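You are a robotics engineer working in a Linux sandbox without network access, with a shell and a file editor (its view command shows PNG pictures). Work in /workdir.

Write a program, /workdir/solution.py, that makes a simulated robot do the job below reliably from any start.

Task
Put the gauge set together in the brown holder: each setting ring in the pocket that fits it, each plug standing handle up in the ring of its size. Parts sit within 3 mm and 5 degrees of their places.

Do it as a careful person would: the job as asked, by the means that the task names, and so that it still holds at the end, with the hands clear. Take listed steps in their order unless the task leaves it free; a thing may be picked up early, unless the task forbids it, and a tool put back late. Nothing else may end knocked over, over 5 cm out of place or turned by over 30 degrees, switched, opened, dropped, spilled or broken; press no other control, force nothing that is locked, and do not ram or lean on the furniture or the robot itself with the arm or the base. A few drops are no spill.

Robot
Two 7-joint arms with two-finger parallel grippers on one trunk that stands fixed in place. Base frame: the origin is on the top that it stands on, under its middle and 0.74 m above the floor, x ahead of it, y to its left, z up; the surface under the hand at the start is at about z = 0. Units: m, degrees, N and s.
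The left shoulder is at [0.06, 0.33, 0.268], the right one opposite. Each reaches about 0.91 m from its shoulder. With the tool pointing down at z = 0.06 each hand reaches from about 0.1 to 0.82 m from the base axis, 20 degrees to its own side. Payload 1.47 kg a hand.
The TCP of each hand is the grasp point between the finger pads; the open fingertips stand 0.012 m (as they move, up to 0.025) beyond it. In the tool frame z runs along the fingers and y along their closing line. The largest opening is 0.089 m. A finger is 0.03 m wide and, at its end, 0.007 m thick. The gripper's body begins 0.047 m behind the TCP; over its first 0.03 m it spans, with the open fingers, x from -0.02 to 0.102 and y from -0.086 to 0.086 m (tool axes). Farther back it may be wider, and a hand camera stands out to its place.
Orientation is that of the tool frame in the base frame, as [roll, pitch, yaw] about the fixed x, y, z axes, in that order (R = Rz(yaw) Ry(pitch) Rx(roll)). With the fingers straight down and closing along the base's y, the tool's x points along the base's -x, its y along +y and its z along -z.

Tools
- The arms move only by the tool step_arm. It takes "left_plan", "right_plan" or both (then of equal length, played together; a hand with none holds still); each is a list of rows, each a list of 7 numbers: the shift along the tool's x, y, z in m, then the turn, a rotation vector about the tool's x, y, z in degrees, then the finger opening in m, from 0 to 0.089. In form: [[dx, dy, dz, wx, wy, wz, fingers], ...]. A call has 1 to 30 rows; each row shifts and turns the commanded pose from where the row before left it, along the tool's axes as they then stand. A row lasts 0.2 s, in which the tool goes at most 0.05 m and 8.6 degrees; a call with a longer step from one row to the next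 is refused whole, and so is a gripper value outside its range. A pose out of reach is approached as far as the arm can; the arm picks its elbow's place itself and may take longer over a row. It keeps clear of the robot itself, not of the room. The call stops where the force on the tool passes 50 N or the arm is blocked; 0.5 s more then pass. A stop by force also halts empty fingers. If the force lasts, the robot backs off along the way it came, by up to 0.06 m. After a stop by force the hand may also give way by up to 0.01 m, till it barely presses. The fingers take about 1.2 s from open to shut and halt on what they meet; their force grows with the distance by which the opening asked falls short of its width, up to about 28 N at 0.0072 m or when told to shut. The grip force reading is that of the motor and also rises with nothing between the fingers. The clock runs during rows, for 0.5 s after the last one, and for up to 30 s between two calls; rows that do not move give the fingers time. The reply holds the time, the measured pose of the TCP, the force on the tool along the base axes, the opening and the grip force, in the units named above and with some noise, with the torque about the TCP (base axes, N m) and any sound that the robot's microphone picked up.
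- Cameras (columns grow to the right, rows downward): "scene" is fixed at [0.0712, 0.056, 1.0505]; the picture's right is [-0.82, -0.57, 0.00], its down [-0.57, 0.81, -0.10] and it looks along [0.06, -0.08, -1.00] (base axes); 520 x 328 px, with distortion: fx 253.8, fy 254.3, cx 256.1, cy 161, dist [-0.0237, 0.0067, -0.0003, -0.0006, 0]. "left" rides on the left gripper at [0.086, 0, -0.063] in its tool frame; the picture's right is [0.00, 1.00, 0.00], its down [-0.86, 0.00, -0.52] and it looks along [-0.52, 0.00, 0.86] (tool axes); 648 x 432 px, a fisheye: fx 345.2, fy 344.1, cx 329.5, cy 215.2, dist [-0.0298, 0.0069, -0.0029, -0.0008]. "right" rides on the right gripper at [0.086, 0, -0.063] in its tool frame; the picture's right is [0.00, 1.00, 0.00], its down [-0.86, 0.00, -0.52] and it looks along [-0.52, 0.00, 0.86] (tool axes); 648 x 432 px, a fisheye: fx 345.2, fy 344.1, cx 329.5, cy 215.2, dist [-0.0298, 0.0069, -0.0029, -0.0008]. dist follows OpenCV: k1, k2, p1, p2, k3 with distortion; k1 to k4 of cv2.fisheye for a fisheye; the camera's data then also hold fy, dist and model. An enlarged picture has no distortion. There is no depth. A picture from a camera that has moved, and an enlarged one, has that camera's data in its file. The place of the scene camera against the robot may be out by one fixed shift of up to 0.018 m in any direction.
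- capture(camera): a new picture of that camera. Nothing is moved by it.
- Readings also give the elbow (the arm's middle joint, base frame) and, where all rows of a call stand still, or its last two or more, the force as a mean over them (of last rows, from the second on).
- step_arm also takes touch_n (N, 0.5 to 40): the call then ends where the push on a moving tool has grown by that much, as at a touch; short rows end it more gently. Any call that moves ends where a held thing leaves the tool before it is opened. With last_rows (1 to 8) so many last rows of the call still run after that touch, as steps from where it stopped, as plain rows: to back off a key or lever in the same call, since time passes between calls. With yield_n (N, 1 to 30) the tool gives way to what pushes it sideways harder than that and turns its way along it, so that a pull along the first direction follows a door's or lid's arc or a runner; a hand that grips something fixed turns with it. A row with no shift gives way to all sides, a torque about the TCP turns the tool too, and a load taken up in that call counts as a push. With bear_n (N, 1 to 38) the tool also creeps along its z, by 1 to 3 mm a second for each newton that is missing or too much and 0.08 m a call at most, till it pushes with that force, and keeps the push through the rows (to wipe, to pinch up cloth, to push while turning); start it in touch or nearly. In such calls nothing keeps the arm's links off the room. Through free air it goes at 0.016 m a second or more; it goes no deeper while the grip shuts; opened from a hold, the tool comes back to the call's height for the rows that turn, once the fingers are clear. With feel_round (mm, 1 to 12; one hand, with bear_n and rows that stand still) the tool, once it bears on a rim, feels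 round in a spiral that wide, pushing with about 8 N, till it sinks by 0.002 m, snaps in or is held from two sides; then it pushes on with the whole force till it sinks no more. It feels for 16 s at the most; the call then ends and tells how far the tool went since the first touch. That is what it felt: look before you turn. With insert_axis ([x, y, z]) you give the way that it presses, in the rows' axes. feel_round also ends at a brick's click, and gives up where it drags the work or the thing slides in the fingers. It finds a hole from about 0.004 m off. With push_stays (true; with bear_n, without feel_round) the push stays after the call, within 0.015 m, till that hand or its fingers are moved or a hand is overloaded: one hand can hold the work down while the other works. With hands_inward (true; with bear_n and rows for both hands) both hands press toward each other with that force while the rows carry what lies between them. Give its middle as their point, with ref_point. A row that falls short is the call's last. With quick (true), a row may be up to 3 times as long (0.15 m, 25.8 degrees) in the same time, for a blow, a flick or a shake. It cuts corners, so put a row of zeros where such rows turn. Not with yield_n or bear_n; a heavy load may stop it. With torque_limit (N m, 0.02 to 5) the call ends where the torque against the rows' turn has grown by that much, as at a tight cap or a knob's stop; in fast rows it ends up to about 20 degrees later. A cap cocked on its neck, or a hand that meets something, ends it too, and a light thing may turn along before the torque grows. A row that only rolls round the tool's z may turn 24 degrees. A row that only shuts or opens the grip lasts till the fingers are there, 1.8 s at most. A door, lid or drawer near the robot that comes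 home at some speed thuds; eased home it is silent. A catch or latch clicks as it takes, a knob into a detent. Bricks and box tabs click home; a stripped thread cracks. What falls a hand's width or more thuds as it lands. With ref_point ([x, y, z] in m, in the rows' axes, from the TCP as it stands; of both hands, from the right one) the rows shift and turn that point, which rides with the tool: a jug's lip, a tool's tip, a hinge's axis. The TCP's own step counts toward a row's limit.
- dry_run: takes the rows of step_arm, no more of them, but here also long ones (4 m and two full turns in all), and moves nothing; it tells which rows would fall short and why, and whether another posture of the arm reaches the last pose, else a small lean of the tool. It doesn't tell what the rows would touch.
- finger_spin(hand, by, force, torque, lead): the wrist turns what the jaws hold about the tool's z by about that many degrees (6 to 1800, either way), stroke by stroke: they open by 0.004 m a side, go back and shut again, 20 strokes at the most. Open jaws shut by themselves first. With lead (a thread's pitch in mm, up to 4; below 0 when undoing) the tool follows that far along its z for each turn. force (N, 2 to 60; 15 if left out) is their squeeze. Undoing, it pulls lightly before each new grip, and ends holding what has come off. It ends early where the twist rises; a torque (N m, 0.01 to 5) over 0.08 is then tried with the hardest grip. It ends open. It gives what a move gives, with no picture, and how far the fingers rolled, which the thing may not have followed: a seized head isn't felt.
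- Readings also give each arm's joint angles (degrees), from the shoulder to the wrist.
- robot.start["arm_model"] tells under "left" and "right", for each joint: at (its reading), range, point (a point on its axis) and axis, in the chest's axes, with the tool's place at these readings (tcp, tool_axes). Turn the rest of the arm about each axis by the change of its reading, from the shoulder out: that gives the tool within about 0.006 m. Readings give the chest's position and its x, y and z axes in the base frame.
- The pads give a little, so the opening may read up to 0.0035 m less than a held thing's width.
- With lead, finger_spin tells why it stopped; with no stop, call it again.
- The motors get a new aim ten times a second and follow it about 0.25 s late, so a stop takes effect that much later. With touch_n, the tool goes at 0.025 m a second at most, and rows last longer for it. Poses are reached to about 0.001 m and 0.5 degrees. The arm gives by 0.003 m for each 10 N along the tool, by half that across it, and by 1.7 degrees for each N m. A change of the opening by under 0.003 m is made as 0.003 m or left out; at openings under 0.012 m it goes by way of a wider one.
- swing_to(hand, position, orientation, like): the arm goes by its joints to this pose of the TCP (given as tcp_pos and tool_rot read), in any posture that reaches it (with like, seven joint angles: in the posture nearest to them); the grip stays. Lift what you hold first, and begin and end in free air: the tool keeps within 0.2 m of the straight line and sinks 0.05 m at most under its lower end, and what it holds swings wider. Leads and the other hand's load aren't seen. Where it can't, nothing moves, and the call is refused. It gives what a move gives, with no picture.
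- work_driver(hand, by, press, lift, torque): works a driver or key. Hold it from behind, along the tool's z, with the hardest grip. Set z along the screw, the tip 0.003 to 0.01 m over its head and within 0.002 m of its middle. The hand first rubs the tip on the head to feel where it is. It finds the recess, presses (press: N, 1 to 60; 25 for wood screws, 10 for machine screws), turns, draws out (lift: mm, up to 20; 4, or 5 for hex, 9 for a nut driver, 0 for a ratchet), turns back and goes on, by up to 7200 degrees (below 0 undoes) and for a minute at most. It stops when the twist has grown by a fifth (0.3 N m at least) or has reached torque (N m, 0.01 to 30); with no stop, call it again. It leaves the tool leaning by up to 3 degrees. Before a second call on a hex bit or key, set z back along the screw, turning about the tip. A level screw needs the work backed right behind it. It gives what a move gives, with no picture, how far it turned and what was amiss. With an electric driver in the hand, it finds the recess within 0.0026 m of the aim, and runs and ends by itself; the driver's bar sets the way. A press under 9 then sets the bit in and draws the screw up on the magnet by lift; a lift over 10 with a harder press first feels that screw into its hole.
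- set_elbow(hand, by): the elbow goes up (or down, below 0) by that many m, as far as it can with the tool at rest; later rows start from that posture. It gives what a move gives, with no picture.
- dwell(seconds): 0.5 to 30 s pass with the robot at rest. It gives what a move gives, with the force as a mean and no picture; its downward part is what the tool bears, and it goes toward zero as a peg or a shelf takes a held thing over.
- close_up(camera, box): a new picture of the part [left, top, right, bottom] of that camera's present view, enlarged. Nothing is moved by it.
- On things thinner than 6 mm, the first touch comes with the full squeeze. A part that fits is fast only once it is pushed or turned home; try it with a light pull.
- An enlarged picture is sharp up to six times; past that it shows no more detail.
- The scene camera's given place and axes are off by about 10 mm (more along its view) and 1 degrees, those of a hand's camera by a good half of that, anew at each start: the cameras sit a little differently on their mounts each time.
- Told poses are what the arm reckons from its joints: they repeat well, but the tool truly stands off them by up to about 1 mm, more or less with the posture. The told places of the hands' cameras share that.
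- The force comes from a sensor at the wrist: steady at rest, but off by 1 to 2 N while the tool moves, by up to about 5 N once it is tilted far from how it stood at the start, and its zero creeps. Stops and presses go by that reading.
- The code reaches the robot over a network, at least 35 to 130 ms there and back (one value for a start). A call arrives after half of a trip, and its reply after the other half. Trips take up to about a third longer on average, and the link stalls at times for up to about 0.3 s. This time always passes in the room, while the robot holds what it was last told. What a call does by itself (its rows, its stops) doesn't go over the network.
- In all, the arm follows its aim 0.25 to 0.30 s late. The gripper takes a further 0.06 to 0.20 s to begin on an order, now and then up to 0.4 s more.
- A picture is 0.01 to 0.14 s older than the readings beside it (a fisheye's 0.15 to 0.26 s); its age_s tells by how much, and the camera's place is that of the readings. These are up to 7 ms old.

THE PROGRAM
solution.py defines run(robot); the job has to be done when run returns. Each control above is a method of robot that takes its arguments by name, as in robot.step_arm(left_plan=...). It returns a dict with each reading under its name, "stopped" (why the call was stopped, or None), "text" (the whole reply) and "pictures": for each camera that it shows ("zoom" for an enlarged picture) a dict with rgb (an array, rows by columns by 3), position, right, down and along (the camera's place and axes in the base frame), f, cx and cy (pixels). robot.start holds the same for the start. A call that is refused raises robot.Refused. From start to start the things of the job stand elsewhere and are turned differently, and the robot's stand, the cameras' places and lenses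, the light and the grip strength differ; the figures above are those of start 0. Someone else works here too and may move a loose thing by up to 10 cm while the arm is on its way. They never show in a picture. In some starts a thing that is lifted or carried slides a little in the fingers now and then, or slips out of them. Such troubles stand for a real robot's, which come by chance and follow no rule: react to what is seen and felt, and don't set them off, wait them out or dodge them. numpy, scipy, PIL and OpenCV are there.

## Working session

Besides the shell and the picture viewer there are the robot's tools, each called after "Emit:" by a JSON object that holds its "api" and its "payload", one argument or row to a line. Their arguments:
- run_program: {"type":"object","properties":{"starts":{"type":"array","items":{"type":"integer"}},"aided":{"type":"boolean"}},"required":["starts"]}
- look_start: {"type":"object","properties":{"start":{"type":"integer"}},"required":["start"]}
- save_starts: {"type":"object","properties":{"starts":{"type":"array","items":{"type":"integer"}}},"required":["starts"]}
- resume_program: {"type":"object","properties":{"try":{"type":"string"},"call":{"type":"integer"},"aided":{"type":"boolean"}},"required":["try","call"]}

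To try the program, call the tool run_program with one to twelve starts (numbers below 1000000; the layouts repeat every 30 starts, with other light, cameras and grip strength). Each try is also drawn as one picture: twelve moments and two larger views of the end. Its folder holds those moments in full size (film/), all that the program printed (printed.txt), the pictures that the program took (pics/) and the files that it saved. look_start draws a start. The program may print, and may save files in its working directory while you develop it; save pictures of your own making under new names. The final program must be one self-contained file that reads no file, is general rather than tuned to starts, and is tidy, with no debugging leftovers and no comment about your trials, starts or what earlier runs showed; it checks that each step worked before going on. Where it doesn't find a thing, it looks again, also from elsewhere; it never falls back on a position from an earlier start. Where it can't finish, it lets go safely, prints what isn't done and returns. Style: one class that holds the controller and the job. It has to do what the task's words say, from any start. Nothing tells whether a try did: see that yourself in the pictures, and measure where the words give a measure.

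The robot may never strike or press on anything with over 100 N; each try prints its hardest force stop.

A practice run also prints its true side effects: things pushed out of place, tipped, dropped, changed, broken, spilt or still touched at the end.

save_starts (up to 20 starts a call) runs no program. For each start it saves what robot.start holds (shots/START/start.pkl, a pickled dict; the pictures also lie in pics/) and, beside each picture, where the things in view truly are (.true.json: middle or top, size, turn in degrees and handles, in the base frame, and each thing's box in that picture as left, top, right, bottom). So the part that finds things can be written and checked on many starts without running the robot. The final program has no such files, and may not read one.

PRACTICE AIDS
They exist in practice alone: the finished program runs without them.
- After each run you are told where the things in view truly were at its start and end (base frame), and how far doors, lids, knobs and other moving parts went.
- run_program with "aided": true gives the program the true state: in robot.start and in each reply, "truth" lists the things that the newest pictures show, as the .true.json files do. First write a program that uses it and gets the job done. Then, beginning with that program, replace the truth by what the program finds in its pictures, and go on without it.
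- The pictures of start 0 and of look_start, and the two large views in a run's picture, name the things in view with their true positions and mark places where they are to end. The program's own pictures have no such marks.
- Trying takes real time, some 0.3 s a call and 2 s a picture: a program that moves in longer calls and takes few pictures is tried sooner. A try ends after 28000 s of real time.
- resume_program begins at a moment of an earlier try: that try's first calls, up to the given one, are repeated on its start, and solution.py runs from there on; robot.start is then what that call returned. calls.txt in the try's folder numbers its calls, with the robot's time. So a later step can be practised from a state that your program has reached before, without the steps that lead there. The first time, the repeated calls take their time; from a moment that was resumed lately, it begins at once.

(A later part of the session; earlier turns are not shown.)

```bash
cd /workdir; cut -c1-330 runs/010_start0/trace.txt | head -230
```

```text
 52   62.0  calibrate -> right [-2.5, -2.2, 10.8] [0.02 0.12 0.24] [[226.5, 13.7], [226.5, -41.1], [226.3, -101.9], [226.2, -168.8], [226.1, -241.4]] 0.720 -0.725
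100  117.5  calibrate -> left [1.2, -2.1, 2.0] [0.32 0.7  0.55] [[226.2, 14.7], [226.0, -40.2], [225.8, -101.1], [225.5, -168.0], [226.1, -241.4]] 0.720 -0.725
100  117.5  inspect ring 1.86 [179.3, 180.5, 18.0] [0. 0. 1.]
108  150.4    measure ring0 q0.73 sh[1.   0.75] at [178.4, 181.7, 0.0] tilt 0.0 err [0.4, 1.7, 0.0] true tilt 0 size [0.032, 0.032]
108  150.4  inspect ring 1.80 [321.0, 139.1, 18.0] [0. 0. 1.]
116  158.6    measure ring4 q0.72 sh[1.   0.58] at [320.2, 139.5, -0.0] tilt 0.0 err [-0.8, 1.5, -0.0] true tilt 0 size [0.056, 0.056]
124  167.2    measure ring4 q0.71 sh[1.  0.5] at [320.2, 139.4, -0.0] tilt 0.0 err [-0.8, 1.4, -0.0] true tilt 0 size [0.056, 0.056]
132  176.6    measure ring4 q0.81 sh[1.   0.92] at [321.6, 138.6, 5.4] tilt 4.6 err [1.0, 0.0, 5.4] true tilt 0 size [0.056, 0.056]
132  176.6  inspect ring 1.79 [364.3, -142.7, 18.0] [0. 0. 1.]
141  187.8    measure ring2 q0.80 sh[1.   0.96] at [366.0, -143.9, -0.0] tilt 0.0 err [2.0, -0.9, -0.0] true tilt 0 size [0.044, 0.044]
141  187.8  inspect ring 1.72 [384.2, -64.1, 18.0] [0. 0. 1.]
149  195.8    measure ring1 q0.79 sh[1. 1.] at [384.8, -64.6, -0.0] tilt 0.0 err [1.8, -1.6, -0.0] true tilt 0 size [0.038, 0.038]
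149  195.8  inspect ring 1.57 [58.5, 93.3, 18.0] [0. 0. 1.]
158  208.2    measure ring3 q0.77 sh[1.   0.79] at [56.6, 94.9, -0.0] tilt 0.0 err [1.6, 0.9, -0.0] true tilt 0 size [0.05, 0.05]
158  208.2  inspect plug 1.66 [339.0, -353.9, 54.0] [0. 0. 1.]
167  220.0    measure plugNone q0.82 sh[0.98 0.97] at [328.0, -352.9, 5.1] tilt 0.0 err [-4.0, -0.9, -2.9] true tilt 0 size [0.016, 0.014]
167  220.0    evidence [0.27 0.15 0.01 0.01 0.  ]
175  226.1    measure plugNone q0.63 sh[0.74 0.97] at [331.1, -349.1, 5.9] tilt 0.0 err [-0.9, 2.9, -2.1] true tilt 0 size [0.016, 0.014]
175  226.1    evidence [0.49 0.28 0.02 0.01 0.  ]
183  233.6    measure plugNone q0.81 sh[1. 1.] at [335.8, -356.8, 5.3] tilt 0.0 err [3.8, -4.8, -2.7] true tilt 0 size [0.016, 0.014]
183  233.6    evidence [0.66 0.16 0.03 0.01 0.  ]
183  233.6  inspect plug 1.61 [340.1, -306.7, 54.0] [0. 0. 1.]
191  240.2    measure plugNone q0.97 sh[1. 1.] at [333.7, -308.3, 7.4] tilt 0.0 err [-0.3, -2.3, -0.6] true tilt 0 size [0.017, 0.016]
191  240.2    evidence [0.06 0.04 1.12 0.03 0.01]
191  240.2  inspect plug 1.59 [493.8, -347.5, 54.0] [0. 0. 1.]
199  246.5    measure plugNone q0.79 sh[1. 1.] at [495.9, -349.9, 1.7] tilt 0.0 err [1.9, 1.1, 1.7] true tilt 0 size [0.025, 0.025]
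199  246.5    evidence [0.02 0.04 0.05 0.05 0.48]
199  246.5  inspect plug 1.46 [326.6, -457.8, 54.0] [0. 0. 1.]
207  253.9    measure plugNone q0.78 sh[0.98 1.  ] at [325.2, -453.6, 6.2] tilt 0.0 err [-1.8, -1.6, -1.8] true tilt 0 size [0.017, 0.014]
207  253.9    evidence [0.04 0.92 0.04 0.01 0.01]
207  253.9  inspect plug 1.45 [405.2, -463.3, 54.0] [0. 0. 1.]
215  261.2    measure plugNone q0.84 sh[0.88 1.  ] at [406.1, -465.7, 0.1] tilt 0.0 err [1.1, -0.7, 0.1] true tilt 0 size [0.02, 0.02]
215  261.2    evidence [0.04 0.02 0.1  0.41 0.  ]
215  261.2  assemble the 8 mm ring
218  264.4    REFUSED swing_to it found no way there; nothing moved [0.178 0.182 0.172] [ 74.  14.   4. 109.  -1.  57. -72.]
220  265.9    REFUSED swing_to it found no way there; nothing moved [0.178 0.182 0.172] [ 74.  14.   4. 109.  -1.  57. -72.]
222  267.6    REFUSED swing_to it found no way there; nothing moved [0.178 0.182 0.172] [ 74.  14.   4. 109.  -1.  57. -72.]
226  272.6    measure ring0 q0.82 sh[1. 1.] at [179.7, 179.4, -0.0] tilt 0.0 err [1.7, -0.6, -0.0] true tilt 0 size [0.032, 0.032]
228  277.6    step_arm right {'touch_n': 4} [179.8, 179.2, 32.0] F [-0.2, 0.0, 0.4] w 0.054 None [] 
229  277.6    measure ring0 q0.67 sh[0.9  0.96] at [179.8, 179.7, -0.0] tilt 0.0 err [1.8, -0.3, -0.0] true tilt 0 size [0.032, 0.032]
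230  279.9    pick -> right cost 0.4 direct True q [ 71.  27.   6. 116.  -5.  37. -25.] w 0.0316 grip [0.6, 0.2, 32.0]
234  284.6    carry -> q [ 60.  -8.   4. 144.   1.  44. -27.]
235  284.6    measure_grip -> ring0 q0.77 sh[1.   0.88] at [227.3, 14.6, 94.2] tilt 2.2 err [1.3, -0.1, 0.2] true tilt 0 size [0.032, 0.032] grip [0.2, 1.2, 32.6] axis [ 2.  -0.2]
235  284.6    sight_seat -> [0.3, -1.4, 0.0]
237  286.5    measure_grip -> ring0 q0.75 sh[1.   0.71] at [226.4, 11.8, 27.5] tilt 0.2 err [1.4, -1.2, -0.5] true tilt 2 size [0.032, 0.032] grip [-0.6, 1.4, 33.0] axis [ 2.1 -0.3]
239  290.1    step_arm right {'touch_n': 3} [225.2, 12.7, 50.1] F [-0.2, -0.2, -0.7] w 0.0316 stopped in row 8 (right hand): the force on the tool changed by as much as was asked; the commanded pose now lies on the row's line, as far along as the tool got [] 
240  292.5    step_arm right {'feel_round': 4} [225.5, 12.9, 44.4] F [-0.7, -0.8, 0.9] w 0.0316 stopped in row 5 (right hand): it sank and bears again, or is held from two sides; the commanded pose is now the measured one [] 
240  292.5    insert -> foot 11.4
245  297.8    is_seated -> True ring0 q0.82 sh[0.98 1.  ] at [226.5, 14.6, 12.5] tilt 0.7 err [1.5, -0.5, 0.5] true tilt 0 size [0.032, 0.032] off [0.4, -0.1, 0.5]
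245  297.8  assemble the 12 mm ring
251  303.8    measure ring1 q0.80 sh[1. 1.] at [385.1, -64.0, -0.0] tilt 0.0 err [2.1, -1.0, -0.0] true tilt 0 size [0.038, 0.038]
253  309.0    step_arm right {'touch_n': 4} [385.3, -64.3, 31.8] F [-0.4, -0.4, 0.3] w 0.06 None [] 
254  309.0    measure ring1 q0.71 sh[0.96 1.  ] at [384.8, -63.6, -0.0] tilt 0.0 err [1.8, -0.6, -0.0] true tilt 0 size [0.038, 0.038]
255  311.1    pick -> right cost 0.3 direct True q [ 55.  13. -15. 139.   7.  29. -40.] w 0.0376 grip [0.6, -0.6, 31.8]
259  315.8    carry -> q [ 68. -17.  -8. 152.  -4.  45. -42.]
260  315.8    measure_grip -> ring1 q0.76 sh[0.96 0.96] at [227.9, -40.7, 95.3] tilt 1.9 err [0.8, 0.6, 0.3] true tilt 0 size [0.038, 0.038] grip [-0.2, 1.1, 32.2] axis [ 1.5 -0.2]
260  315.8    sight_seat -> [0.7, -1.3, 0.0]
262  317.7    measure_grip -> ring1 q0.77 sh[1.   0.83] at [227.3, -42.6, 28.1] tilt 0.3 err [1.3, -0.6, 0.1] true tilt 2 size [0.038, 0.038] grip [-0.6, 0.9, 32.5] axis [ 1.7 -0.3]
264  322.0    step_arm right {'touch_n': 3} [226.0, -42.1, 44.5] F [-0.3, 0.1, -1.1] w 0.0376 stopped in row 11 (right hand): the force on the tool changed by as much as was asked; the commanded pose now lies on the row's line, as far along as the tool got [] 
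264  322.0    insert -> foot 12.0
269  327.2    is_seated -> True ring1 q0.79 sh[0.98 1.  ] at [226.8, -41.0, 12.0] tilt 0.4 err [0.8, -0.1, 0.0] true tilt 0 size [0.038, 0.038] off [0.8, -0.8, 0.0]
269  327.2  assemble the 16 mm ring
275  333.4    measure ring2 q0.80 sh[1. 1.] at [365.8, -143.6, -0.0] tilt 0.0 err [1.8, -0.6, -0.0] true tilt 0 size [0.044, 0.044]
277  338.6    step_arm right {'touch_n': 4} [365.8, -143.9, 32.0] F [-0.2, -0.2, 0.2] w 0.066 None [] 
278  338.6    measure ring2 q0.69 sh[1. 1.] at [366.3, -143.5, -0.0] tilt 0.0 err [2.3, -0.5, -0.0] true tilt 0 size [0.044, 0.044]
280  342.3    pick -> right cost 0.3 direct True q [ 30.   3.   1. 152.  -0.  24. -59.] w 0.0436 grip [0.3, 0.3, 32.2]
284  346.8    carry -> q [ 44. -30.  11. 162.   8.  48. -57.]
285  346.8    measure_grip -> ring2 q0.75 sh[0.98 0.83] at [226.8, -101.8, 95.9] tilt 1.4 err [1.8, -0.6, -0.1] true tilt 0 size [0.044, 0.044] grip [-0.9, 1.5, 32.4] axis [1.6 0.2]
285  346.8    sight_seat -> [1.2, -1.4, 0.0]
287  348.8    measure_grip -> ring2 q0.77 sh[0.98 0.83] at [226.1, -103.4, 28.6] tilt 0.1 err [1.1, -1.4, -1.4] true tilt 1 size [0.044, 0.044] grip [-1.4, 1.2, 33.0] axis [1.5 0.2]
289  352.6    step_arm right {'touch_n': 3} [225.3, -102.7, 50.0] F [-0.4, -0.2, -1.6] w 0.0436 stopped in row 9 (right hand): the force on the tool changed by as much as was asked; the commanded pose now lies on the row's line, as far along as the tool got [] 
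290  370.3    step_arm right {'feel_round': 4} [224.8, -102.2, 43.2] F [2.0, -2.9, 3.7] w 0.0436 None [] 
290  370.3    insert -> foot 10.2
295  375.8    is_seated -> True ring2 q0.80 sh[1. 1.] at [225.9, -102.4, 11.9] tilt 0.2 err [0.9, -0.4, -0.1] true tilt 0 size [0.044, 0.044] off [0.1, -1.2, -0.1]
295  375.8  assemble the 20 mm ring
302  385.4    measure ring3 q0.81 sh[1. 1.] at [56.9, 93.8, -0.0] tilt 0.0 err [1.9, -0.2, -0.0] true tilt 0 size [0.05, 0.05]
304  390.6    step_arm left {'touch_n': 4} [56.6, 93.7, 30.0] F [0.0, 0.3, 0.6] w 0.072 None [] 
305  390.6    measure ring3 q0.74 sh[0.96 0.96] at [55.6, 94.8, -0.0] tilt 0.0 err [0.6, 0.8, -0.0] true tilt 0 size [0.05, 0.05]
307  394.1    pick -> left cost 1.8 direct True q [ 69. -21.  31. 175.  25.  25. 105.] w 0.0496 grip [-0.3, -0.1, 30.1]
314  402.7    carry -> q [ 66.  17.   6. 113.  -2.  50.  -2.]
315  402.7    measure_grip -> ring3 q0.62 sh[0.83 0.46] at [225.3, -167.6, 94.5] tilt 1.1 err [0.4, 1.2, -0.5] true tilt 0 size [0.05, 0.05] grip [-0.3, 0.0, 30.4] axis [ 1.  -0.2]
315  402.7    sight_seat -> [-0.2, -0.6, 0.0]
317  404.7    measure_grip -> ring3 q0.72 sh[0.94 1.  ] at [224.8, -167.8, 26.8] tilt 0.3 err [-0.1, 1.1, -1.2] true tilt 1 size [0.05, 0.05] grip [-0.7, 0.3, 30.7] axis [ 1.1 -0.3]
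319  408.3    step_arm left {'touch_n': 3} [225.5, -168.7, 47.8] F [-0.1, 0.6, -2.2] w 0.0496 stopped in row 8 (left hand): the force on the tool changed by as much as was asked; the commanded pose now lies on the row's line, as far along as the tool got [] 
320  411.5    step_arm left {'feel_round': 4} [225.4, -167.6, 41.4] F [0.1, 0.6, -1.6] w 0.0492 stopped in row 5 (left hand): it sank and bears again, or is held from two sides; the commanded pose is now the measured one [] 
320  411.5    insert -> foot 10.7
325  416.6    is_seated -> True ring3 q0.81 sh[0.98 0.96] at [225.0, -168.2, 10.4] tilt 1.8 err [0.2, 0.6, -1.6] true tilt 0 size [0.05, 0.05] off [-0.5, -0.2, -1.6]
325  416.6  assemble the 25 mm ring
331  423.6    measure ring4 q0.74 sh[1.   0.88] at [320.6, 138.5, -0.0] tilt 0.0 err [-0.4, 0.5, -0.0] true tilt 0 size [0.056, 0.056]
333  429.9    step_arm left {'touch_n': 4} [320.3, 138.7, 28.6] F [0.0, 0.9, 0.3] w 0.078 None [] 
334  429.9    measure ring4 q0.71 sh[0.98 0.96] at [319.9, 139.0, 0.0] tilt 0.0 err [-1.1, 1.0, 0.0] true tilt 0 size [0.056, 0.056]
335  432.6    pick -> left cost 0.6 direct True q [ 43.  -2.  -7. 159.  -1.  23.   7.] w 0.0548 grip [-0.4, -0.2, 28.6]
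339  439.0    carry -> q [65. 30. 11. 94. -6. 57. 18.]
340  439.0    measure_grip -> ring4 q0.64 sh[0.88 0.46] at [225.4, -241.3, 93.9] tilt 1.3 err [0.5, 0.5, -0.1] true tilt 0 size [0.056, 0.056] grip [-1.0, 0.2, 28.8] axis [ 1.1 -0.3]
340  439.0    sight_seat -> [-0.7, -0.6, 0.0]
342  441.0    measure_grip -> ring4 q0.75 sh[0.96 1.  ] at [225.2, -241.9, 26.7] tilt 0.1 err [0.2, 1.1, -0.3] true tilt 1 size [0.056, 0.056] grip [-1.1, 0.7, 29.5] axis [ 1.1 -0.4]
344  444.6    step_arm left {'touch_n': 3} [226.2, -242.2, 46.3] F [0.4, 0.5, -2.4] w 0.0548 stopped in row 8 (left hand): the force on the tool changed by as much as was asked; the commanded pose now lies on the row's line, as far along as the tool got [] 
345  447.5    step_arm left {'feel_round': 4} [226.5, -241.6, 40.9] F [0.0, 0.7, -1.5] w 0.0548 stopped in row 5 (left hand): it sank and bears again, or is held from two sides; the commanded pose is now the measured one [] 
345  447.5    insert -> foot 11.4
350  452.3    is_seated -> True ring4 q0.79 sh[1.   0.92] at [225.9, -241.8, 11.3] tilt 1.0 err [0.0, 0.1, -0.7] true tilt 0 size [0.056, 0.056] off [-0.2, -0.4, -0.7]
350  452.3  assemble the 8 mm plug
357  461.9    measure plugNone q0.89 sh[1. 1.] at [332.8, -356.1, 4.5] tilt 0.0 err [0.8, -4.1, -3.5] true tilt 0 size [0.016, 0.014]
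359  465.6    step_arm right {'touch_n': 4} [332.6, -355.9, 70.0] F [-0.3, -0.1, 0.3] w 0.0456 None [] 
360  465.6    measure plugNone q0.75 sh[1.   0.71] at [332.8, -356.0, 6.3] tilt 0.0 err [0.8, -4.0, -1.7] true tilt 0 size [0.016, 0.014]
362  468.9    pick -> right cost 0.7 direct True q [ -5. -21.  -0. 167.   0.  34. -90.] w 0.014 grip [-0.2, -0.2, 65.7]
366  474.9    carry -> q [ 32. -14.  32. 141.  10.  51. -94.]
367  474.9    measure_grip -> plug0 q0.84 sh[0.94 1.  ] at [225.9, 15.8, 95.2] tilt 3.2 err [4.7, -2.0, -1.9] true tilt 0 size [0.016, 0.014] grip [-0.0, 0.6, 65.6] axis [-2.8  0.5]
367  474.9    sight_seat -> [0.9, 0.2, -0.0]
369  476.9    measure_grip -> plug0 q0.84 sh[0.94 1.  ] at [225.3, 15.2, 39.7] tilt 1.5 err [5.1, -1.3, -2.3] true tilt 3 size [0.016, 0.014] grip [0.5, 0.4, 66.4] axis [-4.   0.5]
371  481.0    step_arm right {'touch_n': 3} [223.4, 16.1, 93.0] F [-0.6, -0.5, 0.4] w 0.014 stopped in row 10 (right hand): the force on the tool changed by as much as was asked; the commanded pose now lies on the row's line, as far along as the tool got [] 
372  493.5    step_arm right {'feel_round': 4} [222.4, 11.6, 75.7] F [-0.4, -0.5, 0.8] w 0.014 stopped in row 5 (right hand): it sank and bears again, or is held from two sides; the commanded pose is now the measured one [] 
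372  493.5    insert -> foot 9.5
377  498.5    is_seated -> False plug0 q0.88 sh[1. 1.] at [229.3, 12.2, 8.9] tilt 0.0 err [4.3, -1.8, -3.1] true tilt 0 size [0.016, 0.014] off [3.2, -2.6, -3.1]
377  498.5    !! it does not sit right
377  498.5  recover 
377  498.5  assemble the 8 mm plug
377  498.5    search [0.22617641 0.01474128 0.012     ]
385  507.0      inspect plug 0.93 [422.2, -504.4, 12.0] [ 0.5 -0.9  0. ]
390  513.8      inspect plug 0.90 [403.2, -459.9, 12.0] [-0.5  0.9  0. ]
397  519.9      inspect plug 0.89 [394.7, 450.1, 12.0] [-0.3 -1.   0. ]
406  530.0        measure plugNone q0.27 sh[0.5  0.08] at [424.9, 509.6, 11.2] tilt 89.3 err [201.1, 460.6, -35.4] true tilt 0 size [0.016, 0.014]
406  530.0      inspect plug 0.88 [353.7, -341.3, 12.0] [-0.3  1.   0. ]
415  539.4        measure plugNone q0.08 sh[0.21 0.  ] at [367.5, -281.6, 11.8] tilt 90.0 err [37.5, -9.3, -31.2] true tilt 0 size [0.017, 0.016]
415  539.4      inspect plug 0.84 [238.3, -252.2, 12.0] [-1.  -0.3  0. ]
423  546.4        measure plugNone q0.66 sh[0.88] at [221.8, -229.6, 14.3] tilt 0.0 err [-112.2, 77.4, 6.3] true tilt 0 size [0.017, 0.016]
423  546.4        evidence [0. 0. 0. 0. 0.]
431  554.3        measure plugNone q0.27 sh[0.33 0.46] at [267.8, -291.0, 2.8] tilt 78.3 err [-94.0, 35.9, -33.1] true tilt 0 size [0.017, 0.016]
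439  562.8        measure plugNone q0.42 sh[0.55 0.5 ] at [222.8, -266.2, 14.3] tilt 0.0 err [-111.2, 40.8, 6.3] true tilt 0 size [0.017, 0.016]
439  562.8      inspect plug 0.83 [219.5, -87.2, 54.0] [0. 0. 1.]
447  569.5        measure plugNone q0.18 sh[0.25 0.17] at [257.5, -124.6, 6.2] tilt 85.0 err [6.8, -114.9, -37.7] true tilt 0 size [0.016, 0.014]
447  569.5      inspect plug 0.81 [236.0, -173.4, 12.0] [-0.7 -0.7  0. ]
455  575.9        measure plugNone q0.39 sh[0.6 0.5] at [236.8, -183.1, 1.2] tilt 0.0 err [-97.2, 123.9, -6.8] true tilt 0 size [0.017, 0.016]
463  583.4        measure plugNone q0.18 sh[0.17 0.5 ] at [194.4, -222.2, 4.2] tilt 80.6 err [-129.8, 117.9, -33.1] true tilt 0 size [0.017, 0.016]
463  583.4      inspect plug 0.81 [336.8, -317.1, 12.0] [-0.7  0.7  0. ]
471  590.1        measure plugNone q0.14 sh[0.14 0.21] at [328.5, -273.4, 12.8] tilt 87.7 err [-0.4, -1.0, -28.8] true tilt 0 size [0.017, 0.016]
491  612.4      inspect plug 1.43 [221.5, 22.1, 54.0] [0. 0. 1.]
497  619.0        measure plugNone q0.88 sh[0.98 1.  ] at [229.5, 10.5, 9.6] tilt 0.0 err [4.5, -3.5, -2.4] true tilt 0 size [0.016, 0.014]
497  619.0        evidence [0.3  0.04 0.01 0.01 0.01]
503  625.9    measure plugNone q0.89 sh[1. 1.] at [228.8, 11.7, 8.5] tilt 0.0 err [3.8, -2.3, -3.5] true tilt 0 size [0.016, 0.014]
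505  629.4    step_arm right {'touch_n': 4} [228.5, 11.7, 73.5] F [-0.6, 0.3, 0.6] w 0.0452 None [] 
506  629.4    measure plugNone q0.82 sh[1. 1.] at [228.6, 12.0, 10.6] tilt 0.0 err [3.6, -2.0, -1.4] true tilt 0 size [0.016, 0.014]
508  632.6    pick -> right cost 0.2 direct True q [ 57.  -1.   7. 146.  -0.  34. -82.] w 0.014 grip [0.7, -0.7, 65.3]
512  636.3    carry -> q [ 57. -11.   7. 141.   1.  50. -87.]
513  636.3    measure_grip -> plug0 q0.82 sh[0.94 1.  ] at [226.1, 16.3, 94.2] tilt 3.4 err [5.1, -2.3, -2.9] true tilt 0 size [0.016, 0.014] grip [2.3, 0.3, 66.3] axis [-3.5  0.5]
513  636.3    sight_seat -> [0.2, -0.6, -0.0]
515  638.2    measure_grip -> plug0 q0.81 sh[0.94 1.  ] at [225.0, 14.9, 39.8] tilt 2.1 err [5.1, -1.8, -3.2] true tilt 3 size [0.016, 0.014] grip [3.4, 0.3, 66.4] axis [-5.5  0.5]
517  642.4    step_arm right {'touch_n': 3} [223.4, 15.5, 92.4] F [-0.5, 0.2, 0.1] w 0.014 stopped in row 10 (right hand): the force on the tool changed by as much as was asked; the commanded pose now lies on the row's line, as far along as the tool got [] 
518  651.0    step_arm right {'feel_round': 4} [222.8, 11.6, 86.2] F [-0.6, 0.9, 0.5] w 0.014 stopped in row 5 (right hand): it sank and bears again, or is held from two sides; the commanded pose is now the measured one [] 
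521  652.8    measure_grip -> plug0 q0.84 sh[0.88 1.  ] at [227.5, 12.2, 95.1] tilt 1.7 err [5.0, -1.7, -2.9] true tilt 6 size [0.016, 0.014] grip [2.9, 0.3, 66.7] axis [-5.3  0.5]
521  652.8    sight_seat -> [0.4, -1.5, 0.0]
523  654.8    measure_grip -> plug0 q0.84 sh[0.88 1.  ] at [226.8, 12.9, 39.7] tilt 0.1 err [4.8, -2.0, -3.3] true tilt 6 size [0.016, 0.014] grip [2.9, 0.2, 66.9] axis [-5.4  0.5]
525  659.5    step_arm right {'touch_n': 3} [224.0, 14.6, 87.2] F [-0.5, 0.2, -0.3] w 0.014 stopped in row 13 (right hand): the force on the tool changed by as much as was asked; the commanded pose now lies on the row's line, as far along as the tool got [] 
526  670.8    step_arm right {'feel_round': 5} [224.2, 11.5, 75.8] F [0.1, 0.6, 1.2] w 0.014 stopped in row 5 (right hand): it sank and bears again, or is held from two sides; the commanded pose is now the measured one [] 
526  670.8    insert -> foot 8.9
531  676.0    is_seated -> False plug0 q0.87 sh[1. 1.] at [229.4, 11.6, 8.7] tilt 0.0 err [4.4, -2.4, -3.3] true tilt 0 size [0.016, 0.014] off [3.2, -3.1, -3.3]
531  676.0    !! it does not sit right
531  676.0  recover 
531  676.0  assemble the 8 mm plug
531  676.0    search [0.22617641 0.01474128 0.012     ]
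536  680.7      inspect plug 0.86 [228.0, 12.7, 54.0] [0. 0. 1.]
542  685.3        measure plugNone q0.82 sh[0.95 1.  ] at [230.3, 12.0, 9.4] tilt 0.0 err [5.3, -2.0, -2.6] true tilt 0 size [0.016, 0.014]
542  685.3        evidence [0.35 0.06 0.01 0.   0.  ]
548  691.7    measure plugNone q0.89 sh[1. 1.] at [229.1, 11.8, 8.8] tilt 0.0 err [4.1, -2.2, -3.2] true tilt 0 size [0.016, 0.014]
550  695.2    step_arm right {'touch_n': 4} [229.0, 11.6, 73.6] F [-0.5, 0.4, 0.7] w 0.0452 None [] 
551  695.2    measure plugNone q0.85 sh[1. 1.] at [228.7, 12.4, 10.6] tilt 0.0 err [3.7, -1.6, -1.4] true tilt 0 size [0.016, 0.014]
553  698.4    pick -> right cost 0.1 direct True q [ 57.  -1.   7. 146.   0.  35. -92.] w 0.014 grip [-0.3, 0.0, 65.4]
557  702.0    carry -> q [ 59. -11.   5. 141.   1.  51. -87.]
558  702.0    measure_grip -> plug0 q0.83 sh[0.94 1.  ] at [225.2, 15.2, 93.5] tilt 3.1 err [4.0, -2.3, -2.5] true tilt 1 size [0.016, 0.014] grip [1.2, 0.2, 66.7] axis [-3.   0.6]
558  702.0    sight_seat -> [0.2, -1.1, -0.0]
560  704.0    measure_grip -> plug0 q0.80 sh[0.94 0.96] at [225.5, 13.9, 39.3] tilt 2.0 err [4.7, -1.6, -2.7] true tilt 3 size [0.016, 0.014] grip [2.2, 0.3, 66.9] axis [-4.9  0.5]
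562  708.2    step_arm right {'touch_n': 3} [222.8, 14.7, 92.2] F [-0.4, 0.5, 0.1] w 0.014 stopped in row 10 (right hand): the force on the tool changed by as much as was asked; the commanded pose now lies on the row's line, as far along as the tool got [] 
563  723.6    step_arm right {'feel_round': 4} [221.4, 13.3, 75.7] F [0.1, 0.8, 1.5] w 0.014 stopped in row 5 (right hand): it sank and bears again, or is held from two sides; the commanded pose is now the measured one [] 
563  723.6    insert -> foot 8.9
568  728.7    is_seated -> False plug0 q0.85 sh[1. 1.] at [229.8, 11.7, 9.1] tilt 0.0 err [4.8, -2.3, -2.9] true tilt 0 size [0.016, 0.014] off [3.7, -3.0, -2.9]
568  728.7    !! it does not sit right
568  728.7  recover 
568  728.7  assemble the 8 mm plug
568  728.7    search [0.22617641 0.01474128 0.012     ]
573  733.3      inspect plug 0.81 [231.4, -111.6, 12.0] [-1.  -0.3  0. ]
579  737.6        measure plugNone q0.25 sh[0.4 0. ] at [217.8, -94.3, 10.4] tilt 0.0 err [-7.2, -108.3, -1.6] true tilt 0 size [0.016, 0.014]
591  749.9      inspect plug 0.97 [423.9, -502.7, 12.0] [ 0.5 -0.9  0. ]
596  755.8      inspect plug 0.87 [395.5, 452.2, 12.0] [-0.3 -1.   0. ]
605  765.6        measure plugNone q0.29 sh[0.5  0.08] at [424.8, 509.0, 12.1] tilt 90.3 err [200.9, 460.0, -35.1] true tilt 0 size [0.016, 0.014]
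605  765.6      inspect plug 0.85 [228.2, 14.4, 54.0] [0. 0. 1.]
614  775.0        measure plugNone q0.88 sh[0.98 1.  ] at [222.0, 11.6, 9.5] tilt 0.0 err [-3.0, -2.4, -2.5] true tilt 0 size [0.016, 0.014]
614  775.0        evidence [0.15 0.07 0.01 0.   0.  ]
620  781.9    measure plugNone q0.84 sh[0.94 1.  ] at [226.6, 10.2, 9.0] tilt 0.0 err [1.6, -3.8, -3.0] true tilt 0 size [0.016, 0.014]
622  785.4    step_arm right {'touch_n': 4} [226.8, 10.0, 74.3] F [-0.5, 0.2, 0.4] w 0.0452 None [] 
623  785.4    measure plugNone q0.67 sh[0.71 1.  ] at [226.6, 10.7, 10.5] tilt 0.0 err [1.6, -3.3, -1.5] true tilt 0 size [0.016, 0.014]
625  788.6    pick -> right cost 0.2 direct True q [ 54.  -1.  10. 147.   1.  35. -24.] w 0.014 grip [0.4, -0.1, 64.9]
629  792.3    carry -> q [ 54. -11.  10. 141.   3.  50. -28.]
630  792.3    measure_grip -> plug0 q0.64 sh[0.94 1.  ] at [227.8, 18.3, 92.6] tilt 7.4 err [1.9, -4.2, -3.7] true tilt 0 size [0.016, 0.014] grip [3.5, 1.1, 67.1] axis [-7.4  0.1]
630  792.3    sight_seat -> [0.8, -1.1, 0.0]
632  794.3    measure_grip -> plug0 q0.67 sh[0.81 1.  ] at [227.3, 15.2, 39.7] tilt 2.4 err [1.3, -5.3, -3.3] true tilt 7 size [0.016, 0.014] grip [5.0, 1.0, 67.8] axis [-10.    0.2]
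634  798.7    step_arm right {'touch_n': 3} [225.6, 21.0, 90.9] F [-0.5, 0.4, 0.1] w 0.014 stopped in row 11 (right hand): the force on the tool changed by as much as was asked; the commanded pose now lies on the row's line, as far along as the tool got [] 
635  816.2    step_arm right {'feel_round': 4} [225.0, 27.4, 83.8] F [-2.0, -2.7, 2.3] w 0.014 None [] 
635  816.2    insert -> foot 16.3
640  821.5    is_seated -> False plug0 q0.73 sh[0.71 1.  ] at [226.3, 9.2, 9.3] tilt 0.0 err [1.3, -4.8, -2.7] true tilt 0 size [0.016, 0.014] off [0.2, -5.5, -2.7]
640  821.5    !! it does not sit right
640  821.5  recover 
640  821.5  assemble the 8 mm plug
640  821.5    search [0.22617641 0.01474128 0.012     ]
645  826.0      inspect plug 0.83 [216.6, -181.5, 12.0] [ 0.9 -0.5  0. ]
651  832.4        measure plugNone q0.40 sh[0.57 0.5 ] at [232.7, -186.9, 6.2] tilt 0.0 err [-101.3, 120.1, -1.8] true tilt 0 size [0.017, 0.016]
659  840.2        measure plugNone q0.31 sh[0.42 0.46] at [198.1, -223.4, 1.7] tilt 79.0 err [-130.2, 117.5, -34.6] true tilt 0 size [0.017, 0.016]
664  845.6      inspect plug 0.88 [234.2, -33.0, 54.0] [0. 0. 1.]
669  850.1      inspect plug 0.86 [233.2, -86.3, 54.0] [0. 0. 1.]
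677  855.6        measure plugNone q0.26 sh[0.17 0.47] at [218.2, -46.3, 8.5] tilt 84.8 err [-10.5, -95.0, -35.3] true tilt 0 size [0.016, 0.014]
677  855.6      inspect plug 0.85 [223.7, 13.0, 54.0] [0. 0. 1.]
685  861.8        measure plugNone q0.87 sh[0.98 1.  ] at [222.2, 15.0, 9.7] tilt 0.0 err [-2.8, 1.0, -2.3] true tilt 0 size [0.016, 0.014]
685  861.8        evidence [0.3  0.08 0.01 0.01 0.01]
691  868.2    measure plugNone q0.84 sh[1. 1.] at [223.5, 11.4, 8.6] tilt 0.0 err [-1.5, -2.6, -3.4] true tilt 0 size [0.016, 0.014]
693  871.6    step_arm right {'touch_n': 4} [223.6, 11.5, 74.1] F [-0.9, 0.7, 0.4] w 0.0452 None [] 
694  871.6    measure plugNone q0.84 sh[0.88 1.  ] at [224.0, 12.0, 10.3] tilt 0.0 err [-1.0, -1.9, -1.7] true tilt 0 size [0.016, 0.014]
696  874.9    pick -> right cost 0.1 direct True q [ 66.  -1.  -1. 147.   0.  34.  33.] w 0.014 grip [-0.4, 0.0, 64.7]
700  878.6    carry -> q [ 64. -11.  -0. 141.   0.  50.  34.]
701  878.6    measure_grip -> plug0 q0.66 sh[1. 1.] at [229.9, 16.7, 93.8] tilt 7.3 err [-1.8, -1.8, -3.5] true tilt 0 size [0.016, 0.014] grip [2.9, 0.4, 65.8] axis [-7.3  0.3]
701  878.6    sight_seat -> [-0.1, -1.5, -0.0]
703  880.5    measure_grip -> plug0 q0.61 sh[1.   0.96] at [227.7, 13.4, 39.3] tilt 1.7 err [-2.3, -2.9, -2.7] true tilt 7 size [0.016, 0.014] grip [3.9, 1.0, 66.0] axis [-8.8  0.1]
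705  885.0    step_arm right {'touch_n': 3} [231.3, 17.4, 87.5] F [-0.9, 0.6, 0.3] w 0.014 stopped in row 12 (right hand): the force on the tool changed by as much as was asked; the commanded pose now lies on the row's line, as far along as the tool got [] 
706  900.7    step_arm right {'feel_round': 4} [227.9, 12.7, 74.7] F [-0.7, 0.7, 1.5] w 0.014 stopped in row 5 (right hand): it sank and bears again, or is held from two sides; the commanded pose is now the measured one [] 
706  900.7    insert -> foot 8.7
711  905.8    is_seated -> False plug0 q0.85 sh[1. 1.] at [223.1, 11.3, 9.3] tilt 0.0 err [-1.9, -1.7, -2.7] true tilt 0 size [0.016, 0.014] off [-3.1, -3.5, -2.7]
711  905.8    !! it does not sit right
711  905.8  recover 
711  905.8  assemble the 12 mm plug
717  912.7    measure plugNone q0.95 sh[1. 1.] at [326.8, -451.4, 5.8] tilt 0.0 err [-0.2, 0.6, -2.2] true tilt 0 size [0.017, 0.014]
719  916.3    step_arm right {'touch_n': 4} [326.8, -450.9, 70.6] F [-0.7, 0.7, 0.5] w 0.0448 None [] 
720  916.3    measure plugNone q0.94 sh[1. 1.] at [326.9, -451.6, 7.0] tilt 0.0 err [-0.1, 0.4, -1.0] true tilt 0 size [0.017, 0.014]
722  919.6    pick -> right cost 0.7 direct True q [-24. -17.  -1. 163.  -0.  34.  15.] w 0.0144 grip [-0.1, -0.2, 65.4]
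```

```bash
cd /workdir; cut -c1-250 runs/010_start0/trace.txt | tail -n +231 | sed 's/the commanded pose.*//'
```

```text
726  926.0    carry -> q [ 31. -24.  29. 149.  14.  53. -11.]
727  926.0    measure_grip -> plug1 q0.81 sh[1. 1.] at [227.3, -39.6, 93.4] tilt 5.2 err [-0.4, -2.3, -2.8] true tilt 0 size [0.017, 0.014] grip [1.2, 1.5, 66.8] axis [-5.4 -0. ]
727  926.0    sight_seat -> [1.1, -1.3, -0.0]
729  928.0    measure_grip -> plug1 q0.83 sh[0.96 1.  ] at [227.5, -39.9, 40.0] tilt 2.3 err [-0.3, -3.0, -2.0] true tilt 5 size [0.017, 0.014] grip [2.2, 1.2, 67.2] axis [-7.8  0. ]
731  932.5    step_arm right {'touch_n': 3} [229.3, -34.5, 88.4] F [-0.7, 0.5, -0.4] w 0.0144 stopped in row 12 (right hand): the force on the tool changed by as much as was asked; 
732  949.8    step_arm right {'feel_round': 4} [227.2, -33.6, 86.5] F [-3.3, 1.3, 5.7] w 0.0144 None [] 
735  951.7    measure_grip -> plug1 q0.86 sh[1. 1.] at [226.7, -41.4, 94.6] tilt 1.7 err [-0.3, -3.5, -2.5] true tilt 7 size [0.017, 0.014] grip [2.8, 1.4, 66.5] axis [-8.7 -0.1]
735  951.7    sight_seat -> [0.4, -0.4, -0.0]
737  953.6    measure_grip -> plug1 q0.81 sh[1. 1.] at [226.3, -42.1, 38.4] tilt 1.3 err [-0.2, -3.4, -2.6] true tilt 8 size [0.017, 0.014] grip [2.2, 1.0, 66.4] axis [-7.4  0.1]
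739  958.2    step_arm right {'touch_n': 3} [228.2, -34.9, 87.4] F [-0.5, 1.4, -1.7] w 0.0144 stopped in row 12 (right hand): the force on the tool changed by as much as was asked; 
740  973.1    step_arm right {'feel_round': 5} [224.7, -38.7, 75.7] F [-0.2, 0.7, 1.1] w 0.0144 stopped in row 5 (right hand): it sank and bears again, or is held from two sides; 
740  973.1    insert -> foot 9.5
745  978.1    is_seated -> True plug1 q0.94 sh[0.96 1.  ] at [225.1, -44.0, 10.4] tilt 0.0 err [0.1, -2.0, -1.6] true tilt 0 size [0.017, 0.014] off [-0.9, -3.8, -1.6]
745  978.1  assemble the 16 mm plug
751  984.0    measure plugNone q0.99 sh[1. 1.] at [333.8, -307.3, 7.1] tilt 0.0 err [-0.2, -0.2, -0.9] true tilt 0 size [0.017, 0.016]
753  987.4    step_arm right {'touch_n': 4} [334.8, -307.2, 72.4] F [-0.8, 0.6, 0.1] w 0.0452 None [] 
754  987.4    measure plugNone q0.98 sh[0.98 1.  ] at [334.1, -307.4, 7.6] tilt 0.0 err [0.0, -0.4, -0.4] true tilt 0 size [0.017, 0.016]
755  989.5    pick -> right cost 0.4 direct True q [  6. -21.  -1. 167.  -1.  34. -22.] w 0.0148 grip [-0.8, -0.2, 64.8]
759  994.7    carry -> q [ 34. -35.  20. 158.  14.  56. -17.]
760  994.7    measure_grip -> plug2 q0.92 sh[1. 1.] at [227.2, -100.7, 94.2] tilt 3.2 err [0.2, -1.4, -1.8] true tilt 0 size [0.017, 0.016] grip [0.1, 1.4, 65.8] axis [-3.2 -0.1]
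760  994.7    sight_seat -> [-0.0, -1.2, 0.0]
762  996.6    measure_grip -> plug2 q0.94 sh[1. 1.] at [226.3, -101.5, 39.5] tilt 1.6 err [-0.2, -2.4, -1.5] true tilt 3 size [0.017, 0.016] grip [1.1, 1.2, 66.2] axis [-4.5 -0. ]
764 1001.3    step_arm right {'touch_n': 3} [227.2, -97.8, 86.5] F [-0.1, 0.5, -1.3] w 0.0148 stopped in row 13 (right hand): the force on the tool changed by as much as was asked; 
765 1013.7    step_arm right {'feel_round': 4} [226.1, -99.8, 78.2] F [-0.5, 0.8, 0.9] w 0.0148 stopped in row 5 (right hand): it sank and bears again, or is held from two sides; 
765 1013.7    insert -> foot 12.1
770 1019.2    is_seated -> True plug2 q0.95 sh[0.94 1.  ] at [224.8, -103.8, 11.6] tilt 0.0 err [0.8, -1.8, -0.4] true tilt 0 size [0.017, 0.016] off [-1.0, -2.6, -0.4]
770 1019.2  assemble the 20 mm plug
776 1026.8    measure plugNone q0.86 sh[0.92 1.  ] at [406.7, -465.7, 1.4] tilt 0.0 err [1.7, -0.7, 1.4] true tilt 0 size [0.02, 0.02]
778 1030.7    step_arm right {'touch_n': 4} [407.0, -465.7, 66.7] F [-0.7, 0.3, 0.3] w 0.0448 None [] 
779 1030.7    measure plugNone q0.84 sh[1. 1.] at [406.1, -465.1, -0.1] tilt 0.0 err [1.1, -0.1, -0.1] true tilt 0 size [0.02, 0.02]
781 1033.9    pick -> right cost 1.1 direct True q [-14.  -1.  -7. 149.  -0.  32.  20.] w 0.0156 grip [-0.2, 0.5, 65.6]
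785 1039.6    carry -> q [ 30. -49.  14. 166.  12.  63.   4.]
786 1039.6    measure_grip -> plug3 q0.92 sh[1. 1.] at [226.1, -168.2, 94.9] tilt 2.6 err [0.7, -0.8, -0.2] true tilt 0 size [0.02, 0.02] grip [0.6, 1.6, 65.6] axis [-2.6 -0.3]
786 1039.6    sight_seat -> [0.7, -1.7, -0.0]
788 1041.5    measure_grip -> plug3 q0.98 sh[1. 1.] at [225.5, -169.8, 39.8] tilt 0.5 err [-0.2, -0.9, -1.2] true tilt 2 size [0.02, 0.02] grip [0.3, 1.0, 66.4] axis [-2.1 -0.2]
790 1045.5    step_arm right {'touch_n': 3} [227.8, -168.0, 92.8] F [-1.2, 0.6, -0.6] w 0.0156 stopped in row 9 (right hand): the force on the tool changed by as much as was asked; 
791 1054.2    step_arm right {'feel_round': 4} [224.8, -167.7, 77.3] F [-0.5, -0.3, 1.4] w 0.0152 stopped in row 5 (right hand): it sank and bears again, or is held from two sides; 
791 1054.2    insert -> foot 10.9
796 1059.2    is_seated -> True plug3 q0.94 sh[1. 1.] at [225.3, -168.8, 12.3] tilt 0.0 err [0.3, 0.2, 0.3] true tilt 0 size [0.02, 0.02] off [-0.2, -0.8, 0.3]
796 1059.2  assemble the 25 mm plug
802 1066.6    measure plugNone q0.84 sh[1. 1.] at [496.5, -351.9, 1.9] tilt 0.0 err [2.5, -0.9, 1.9] true tilt 0 size [0.025, 0.025]
804 1070.4    step_arm right {'touch_n': 4} [496.6, -351.6, 66.5] F [-0.7, 0.3, 0.2] w 0.0448 None [] 
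805 1070.4    measure plugNone q0.77 sh[0.98 1.  ] at [496.0, -351.5, 0.5] tilt 0.0 err [2.0, -0.5, 0.5] true tilt 0 size [0.025, 0.025]
807 1073.4    pick -> right cost 3.2 direct True q [  8.  10. -11. 135.   4.  35.  14.] w 0.016 grip [-0.6, 0.2, 65.3]
812 1077.3    REFUSED swing_to it found no way there; nothing moved [ 0.226 -0.242  0.205] [ 70. -30. -29. 145. 164. -62. -38.]
814 1078.8    REFUSED swing_to it found no way there; nothing moved [ 0.226 -0.242  0.205] [ 70. -30. -29. 145. 164. -62. -38.]
815 1078.8    REFUSED swing_to it found no way there; nothing moved [ 0.44  -0.222  0.349] [ 26.  -6.   0. 103. 164. -62. -38.]
816 1078.8    REFUSED swing_to it found no way there; nothing moved [ 0.226 -0.242  0.205] [ 70. -30. -29. 145. 164. -62. -38.]
817 1078.8    REFUSED swing_to it found no way there; nothing moved [ 0.226 -0.241  0.205] [ -17.  -30.   31.  145. -163.  -63.   32.]
819 1080.3    REFUSED swing_to it found no way there; nothing moved [ 0.226 -0.241  0.205] [ -17.  -30.   31.  145. -163.  -63.   32.]
820 1080.3    REFUSED swing_to it found no way there; nothing moved [ 0.377 -0.096  0.35 ] [  26.   -6.    0.  103. -163.  -63.   32.]
821 1080.3    REFUSED swing_to it found no way there; nothing moved [ 0.226 -0.241  0.205] [ -17.  -30.   31.  145. -163.  -63.   32.]
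822 1080.3    REFUSED swing_to it found no way there; nothing moved [ 0.226 -0.241  0.205] [ -17.  -30.   31.  145. -163.  -63.   47.]
824 1081.7    REFUSED swing_to it found no way there; nothing moved [ 0.226 -0.241  0.205] [ -17.  -30.   31.  145. -163.  -63.   47.]
825 1081.7    REFUSED swing_to it found no way there; nothing moved [ 0.377 -0.096  0.35 ] [  26.   -6.    0.  103. -163.  -63.   47.]
826 1081.7    REFUSED swing_to it found no way there; nothing moved [ 0.226 -0.241  0.205] [ -17.  -30.   31.  145. -163.  -63.   47.]
827 1081.7    REFUSED swing_to it found no way there; nothing moved [ 0.226 -0.242  0.205] [ 71. -30. -29. 145. 164. -62. -52.]
829 1083.2    REFUSED swing_to it found no way there; nothing moved [ 0.226 -0.242  0.205] [ 71. -30. -29. 145. 164. -62. -52.]
830 1083.2    REFUSED swing_to it found no way there; nothing moved [ 0.44  -0.224  0.349] [ 26.  -6.   0. 103. 164. -62. -52.]
831 1083.2    REFUSED swing_to it found no way there; nothing moved [ 0.226 -0.242  0.205] [ 71. -30. -29. 145. 164. -62. -52.]
832 1083.2    REFUSED swing_to it found no way there; nothing moved [ 0.226 -0.241  0.205] [ 74. -30. -31. 145. 163. -63.  85.]
834 1084.8    REFUSED swing_to it found no way there; nothing moved [ 0.226 -0.241  0.205] [ 74. -30. -31. 145. 163. -63.  85.]
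835 1084.8    REFUSED swing_to it found no way there; nothing moved [ 0.44  -0.228  0.35 ] [ 26.  -6.   0. 103. 163. -63.  85.]
836 1084.8    REFUSED swing_to it found no way there; nothing moved [ 0.226 -0.241  0.205] [ 74. -30. -31. 145. 163. -63.  85.]
837 1084.8    REFUSED swing_to it found no way there; nothing moved [ 0.226 -0.242  0.205] [ -16.  -30.   30.  145. -164.  -62.  -88.]
839 1086.2    REFUSED swing_to it found no way there; nothing moved [ 0.226 -0.242  0.205] [ -16.  -30.   30.  145. -164.  -62.  -88.]
840 1086.2    REFUSED swing_to it found no way there; nothing moved [ 0.378 -0.097  0.35 ] [  26.   -6.    0.  103. -164.  -62.  -88.]
841 1086.2    REFUSED swing_to it found no way there; nothing moved [ 0.226 -0.242  0.205] [ -16.  -30.   30.  145. -164.  -62.  -88.]
841 1086.2    !! the hand found no way to its place
841 1086.2  recover 
841 1086.2    set_down right
844 1089.7      carry -> q [ 28.  -0.  12. 129.   0.  51.   9.]
845 1089.7      measure_grip -> plug4 q0.73 sh[0.86 1.  ] at [401.5, -49.9, 94.9] tilt 2.5 err [1.3, 0.1, -0.1] true tilt 0 size [0.025, 0.025] grip [0.3, 0.6, 65.3] axis [-2.7  0.2]
847 1094.5      step_arm right {'touch_n': 2} [402.8, -47.6, 66.0] F [-0.5, 0.8, 0.0] w 0.016 stopped in row 9 (right hand): the force on the tool changed by as much as was asked; 
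850 1097.7  assemble the 25 mm plug
857 1107.3    measure plugNone q0.90 sh[1. 1.] at [399.8, -51.0, 3.2] tilt 0.0 err [1.8, -1.0, 3.2] true tilt 0 size [0.025, 0.025]
859 1110.9    step_arm left {'touch_n': 4} [399.6, -50.9, 68.3] F [0.6, 0.1, -0.2] w 0.0448 None [] 
860 1110.9    measure plugNone q0.90 sh[1. 1.] at [399.0, -50.5, 2.0] tilt 0.0 err [1.0, -0.5, 2.0] true tilt 0 size [0.025, 0.025]
862 1113.9    pick -> left cost 0.5 direct True q [ 40.  21.   9. 119.  -5.  41.  15.] w 0.016 grip [-0.1, 0.2, 65.2]
866 1119.0    carry -> q [ 57.  29.  20.  91. -11.  62.  21.]
867 1119.0    measure_grip -> plug4 q0.94 sh[1. 1.] at [225.8, -240.9, 96.1] tilt 1.6 err [1.5, -1.6, 2.1] true tilt 0 size [0.025, 0.025] grip [-0.5, 0.1, 64.6] axis [ 1.5 -0.3]
867 1119.0    sight_seat -> [0.4, -1.4, -0.0]
869 1120.8    measure_grip -> plug4 q0.95 sh[0.98 1.  ] at [226.5, -242.7, 40.4] tilt 0.4 err [1.7, -1.8, 2.4] true tilt 1 size [0.025, 0.025] grip [-0.8, 0.5, 64.0] axis [ 1.8 -0.3]
871 1125.7    step_arm left {'touch_n': 3} [226.2, -241.3, 80.7] F [0.7, -0.9, -2.0] w 0.016 stopped in row 14 (left hand): the force on the tool changed by as much as was asked; 
871 1125.7    insert -> foot 16.7
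876 1130.8    is_seated -> True plug4 q0.74 sh[0.83 1.  ] at [227.0, -243.5, 15.4] tilt 0.0 err [2.0, -1.5, 3.4] true tilt 0 size [0.025, 0.025] off [0.9, -2.1, 3.4]
879 1135.0  real 931.2527666091919 cpu 103.580710156
```

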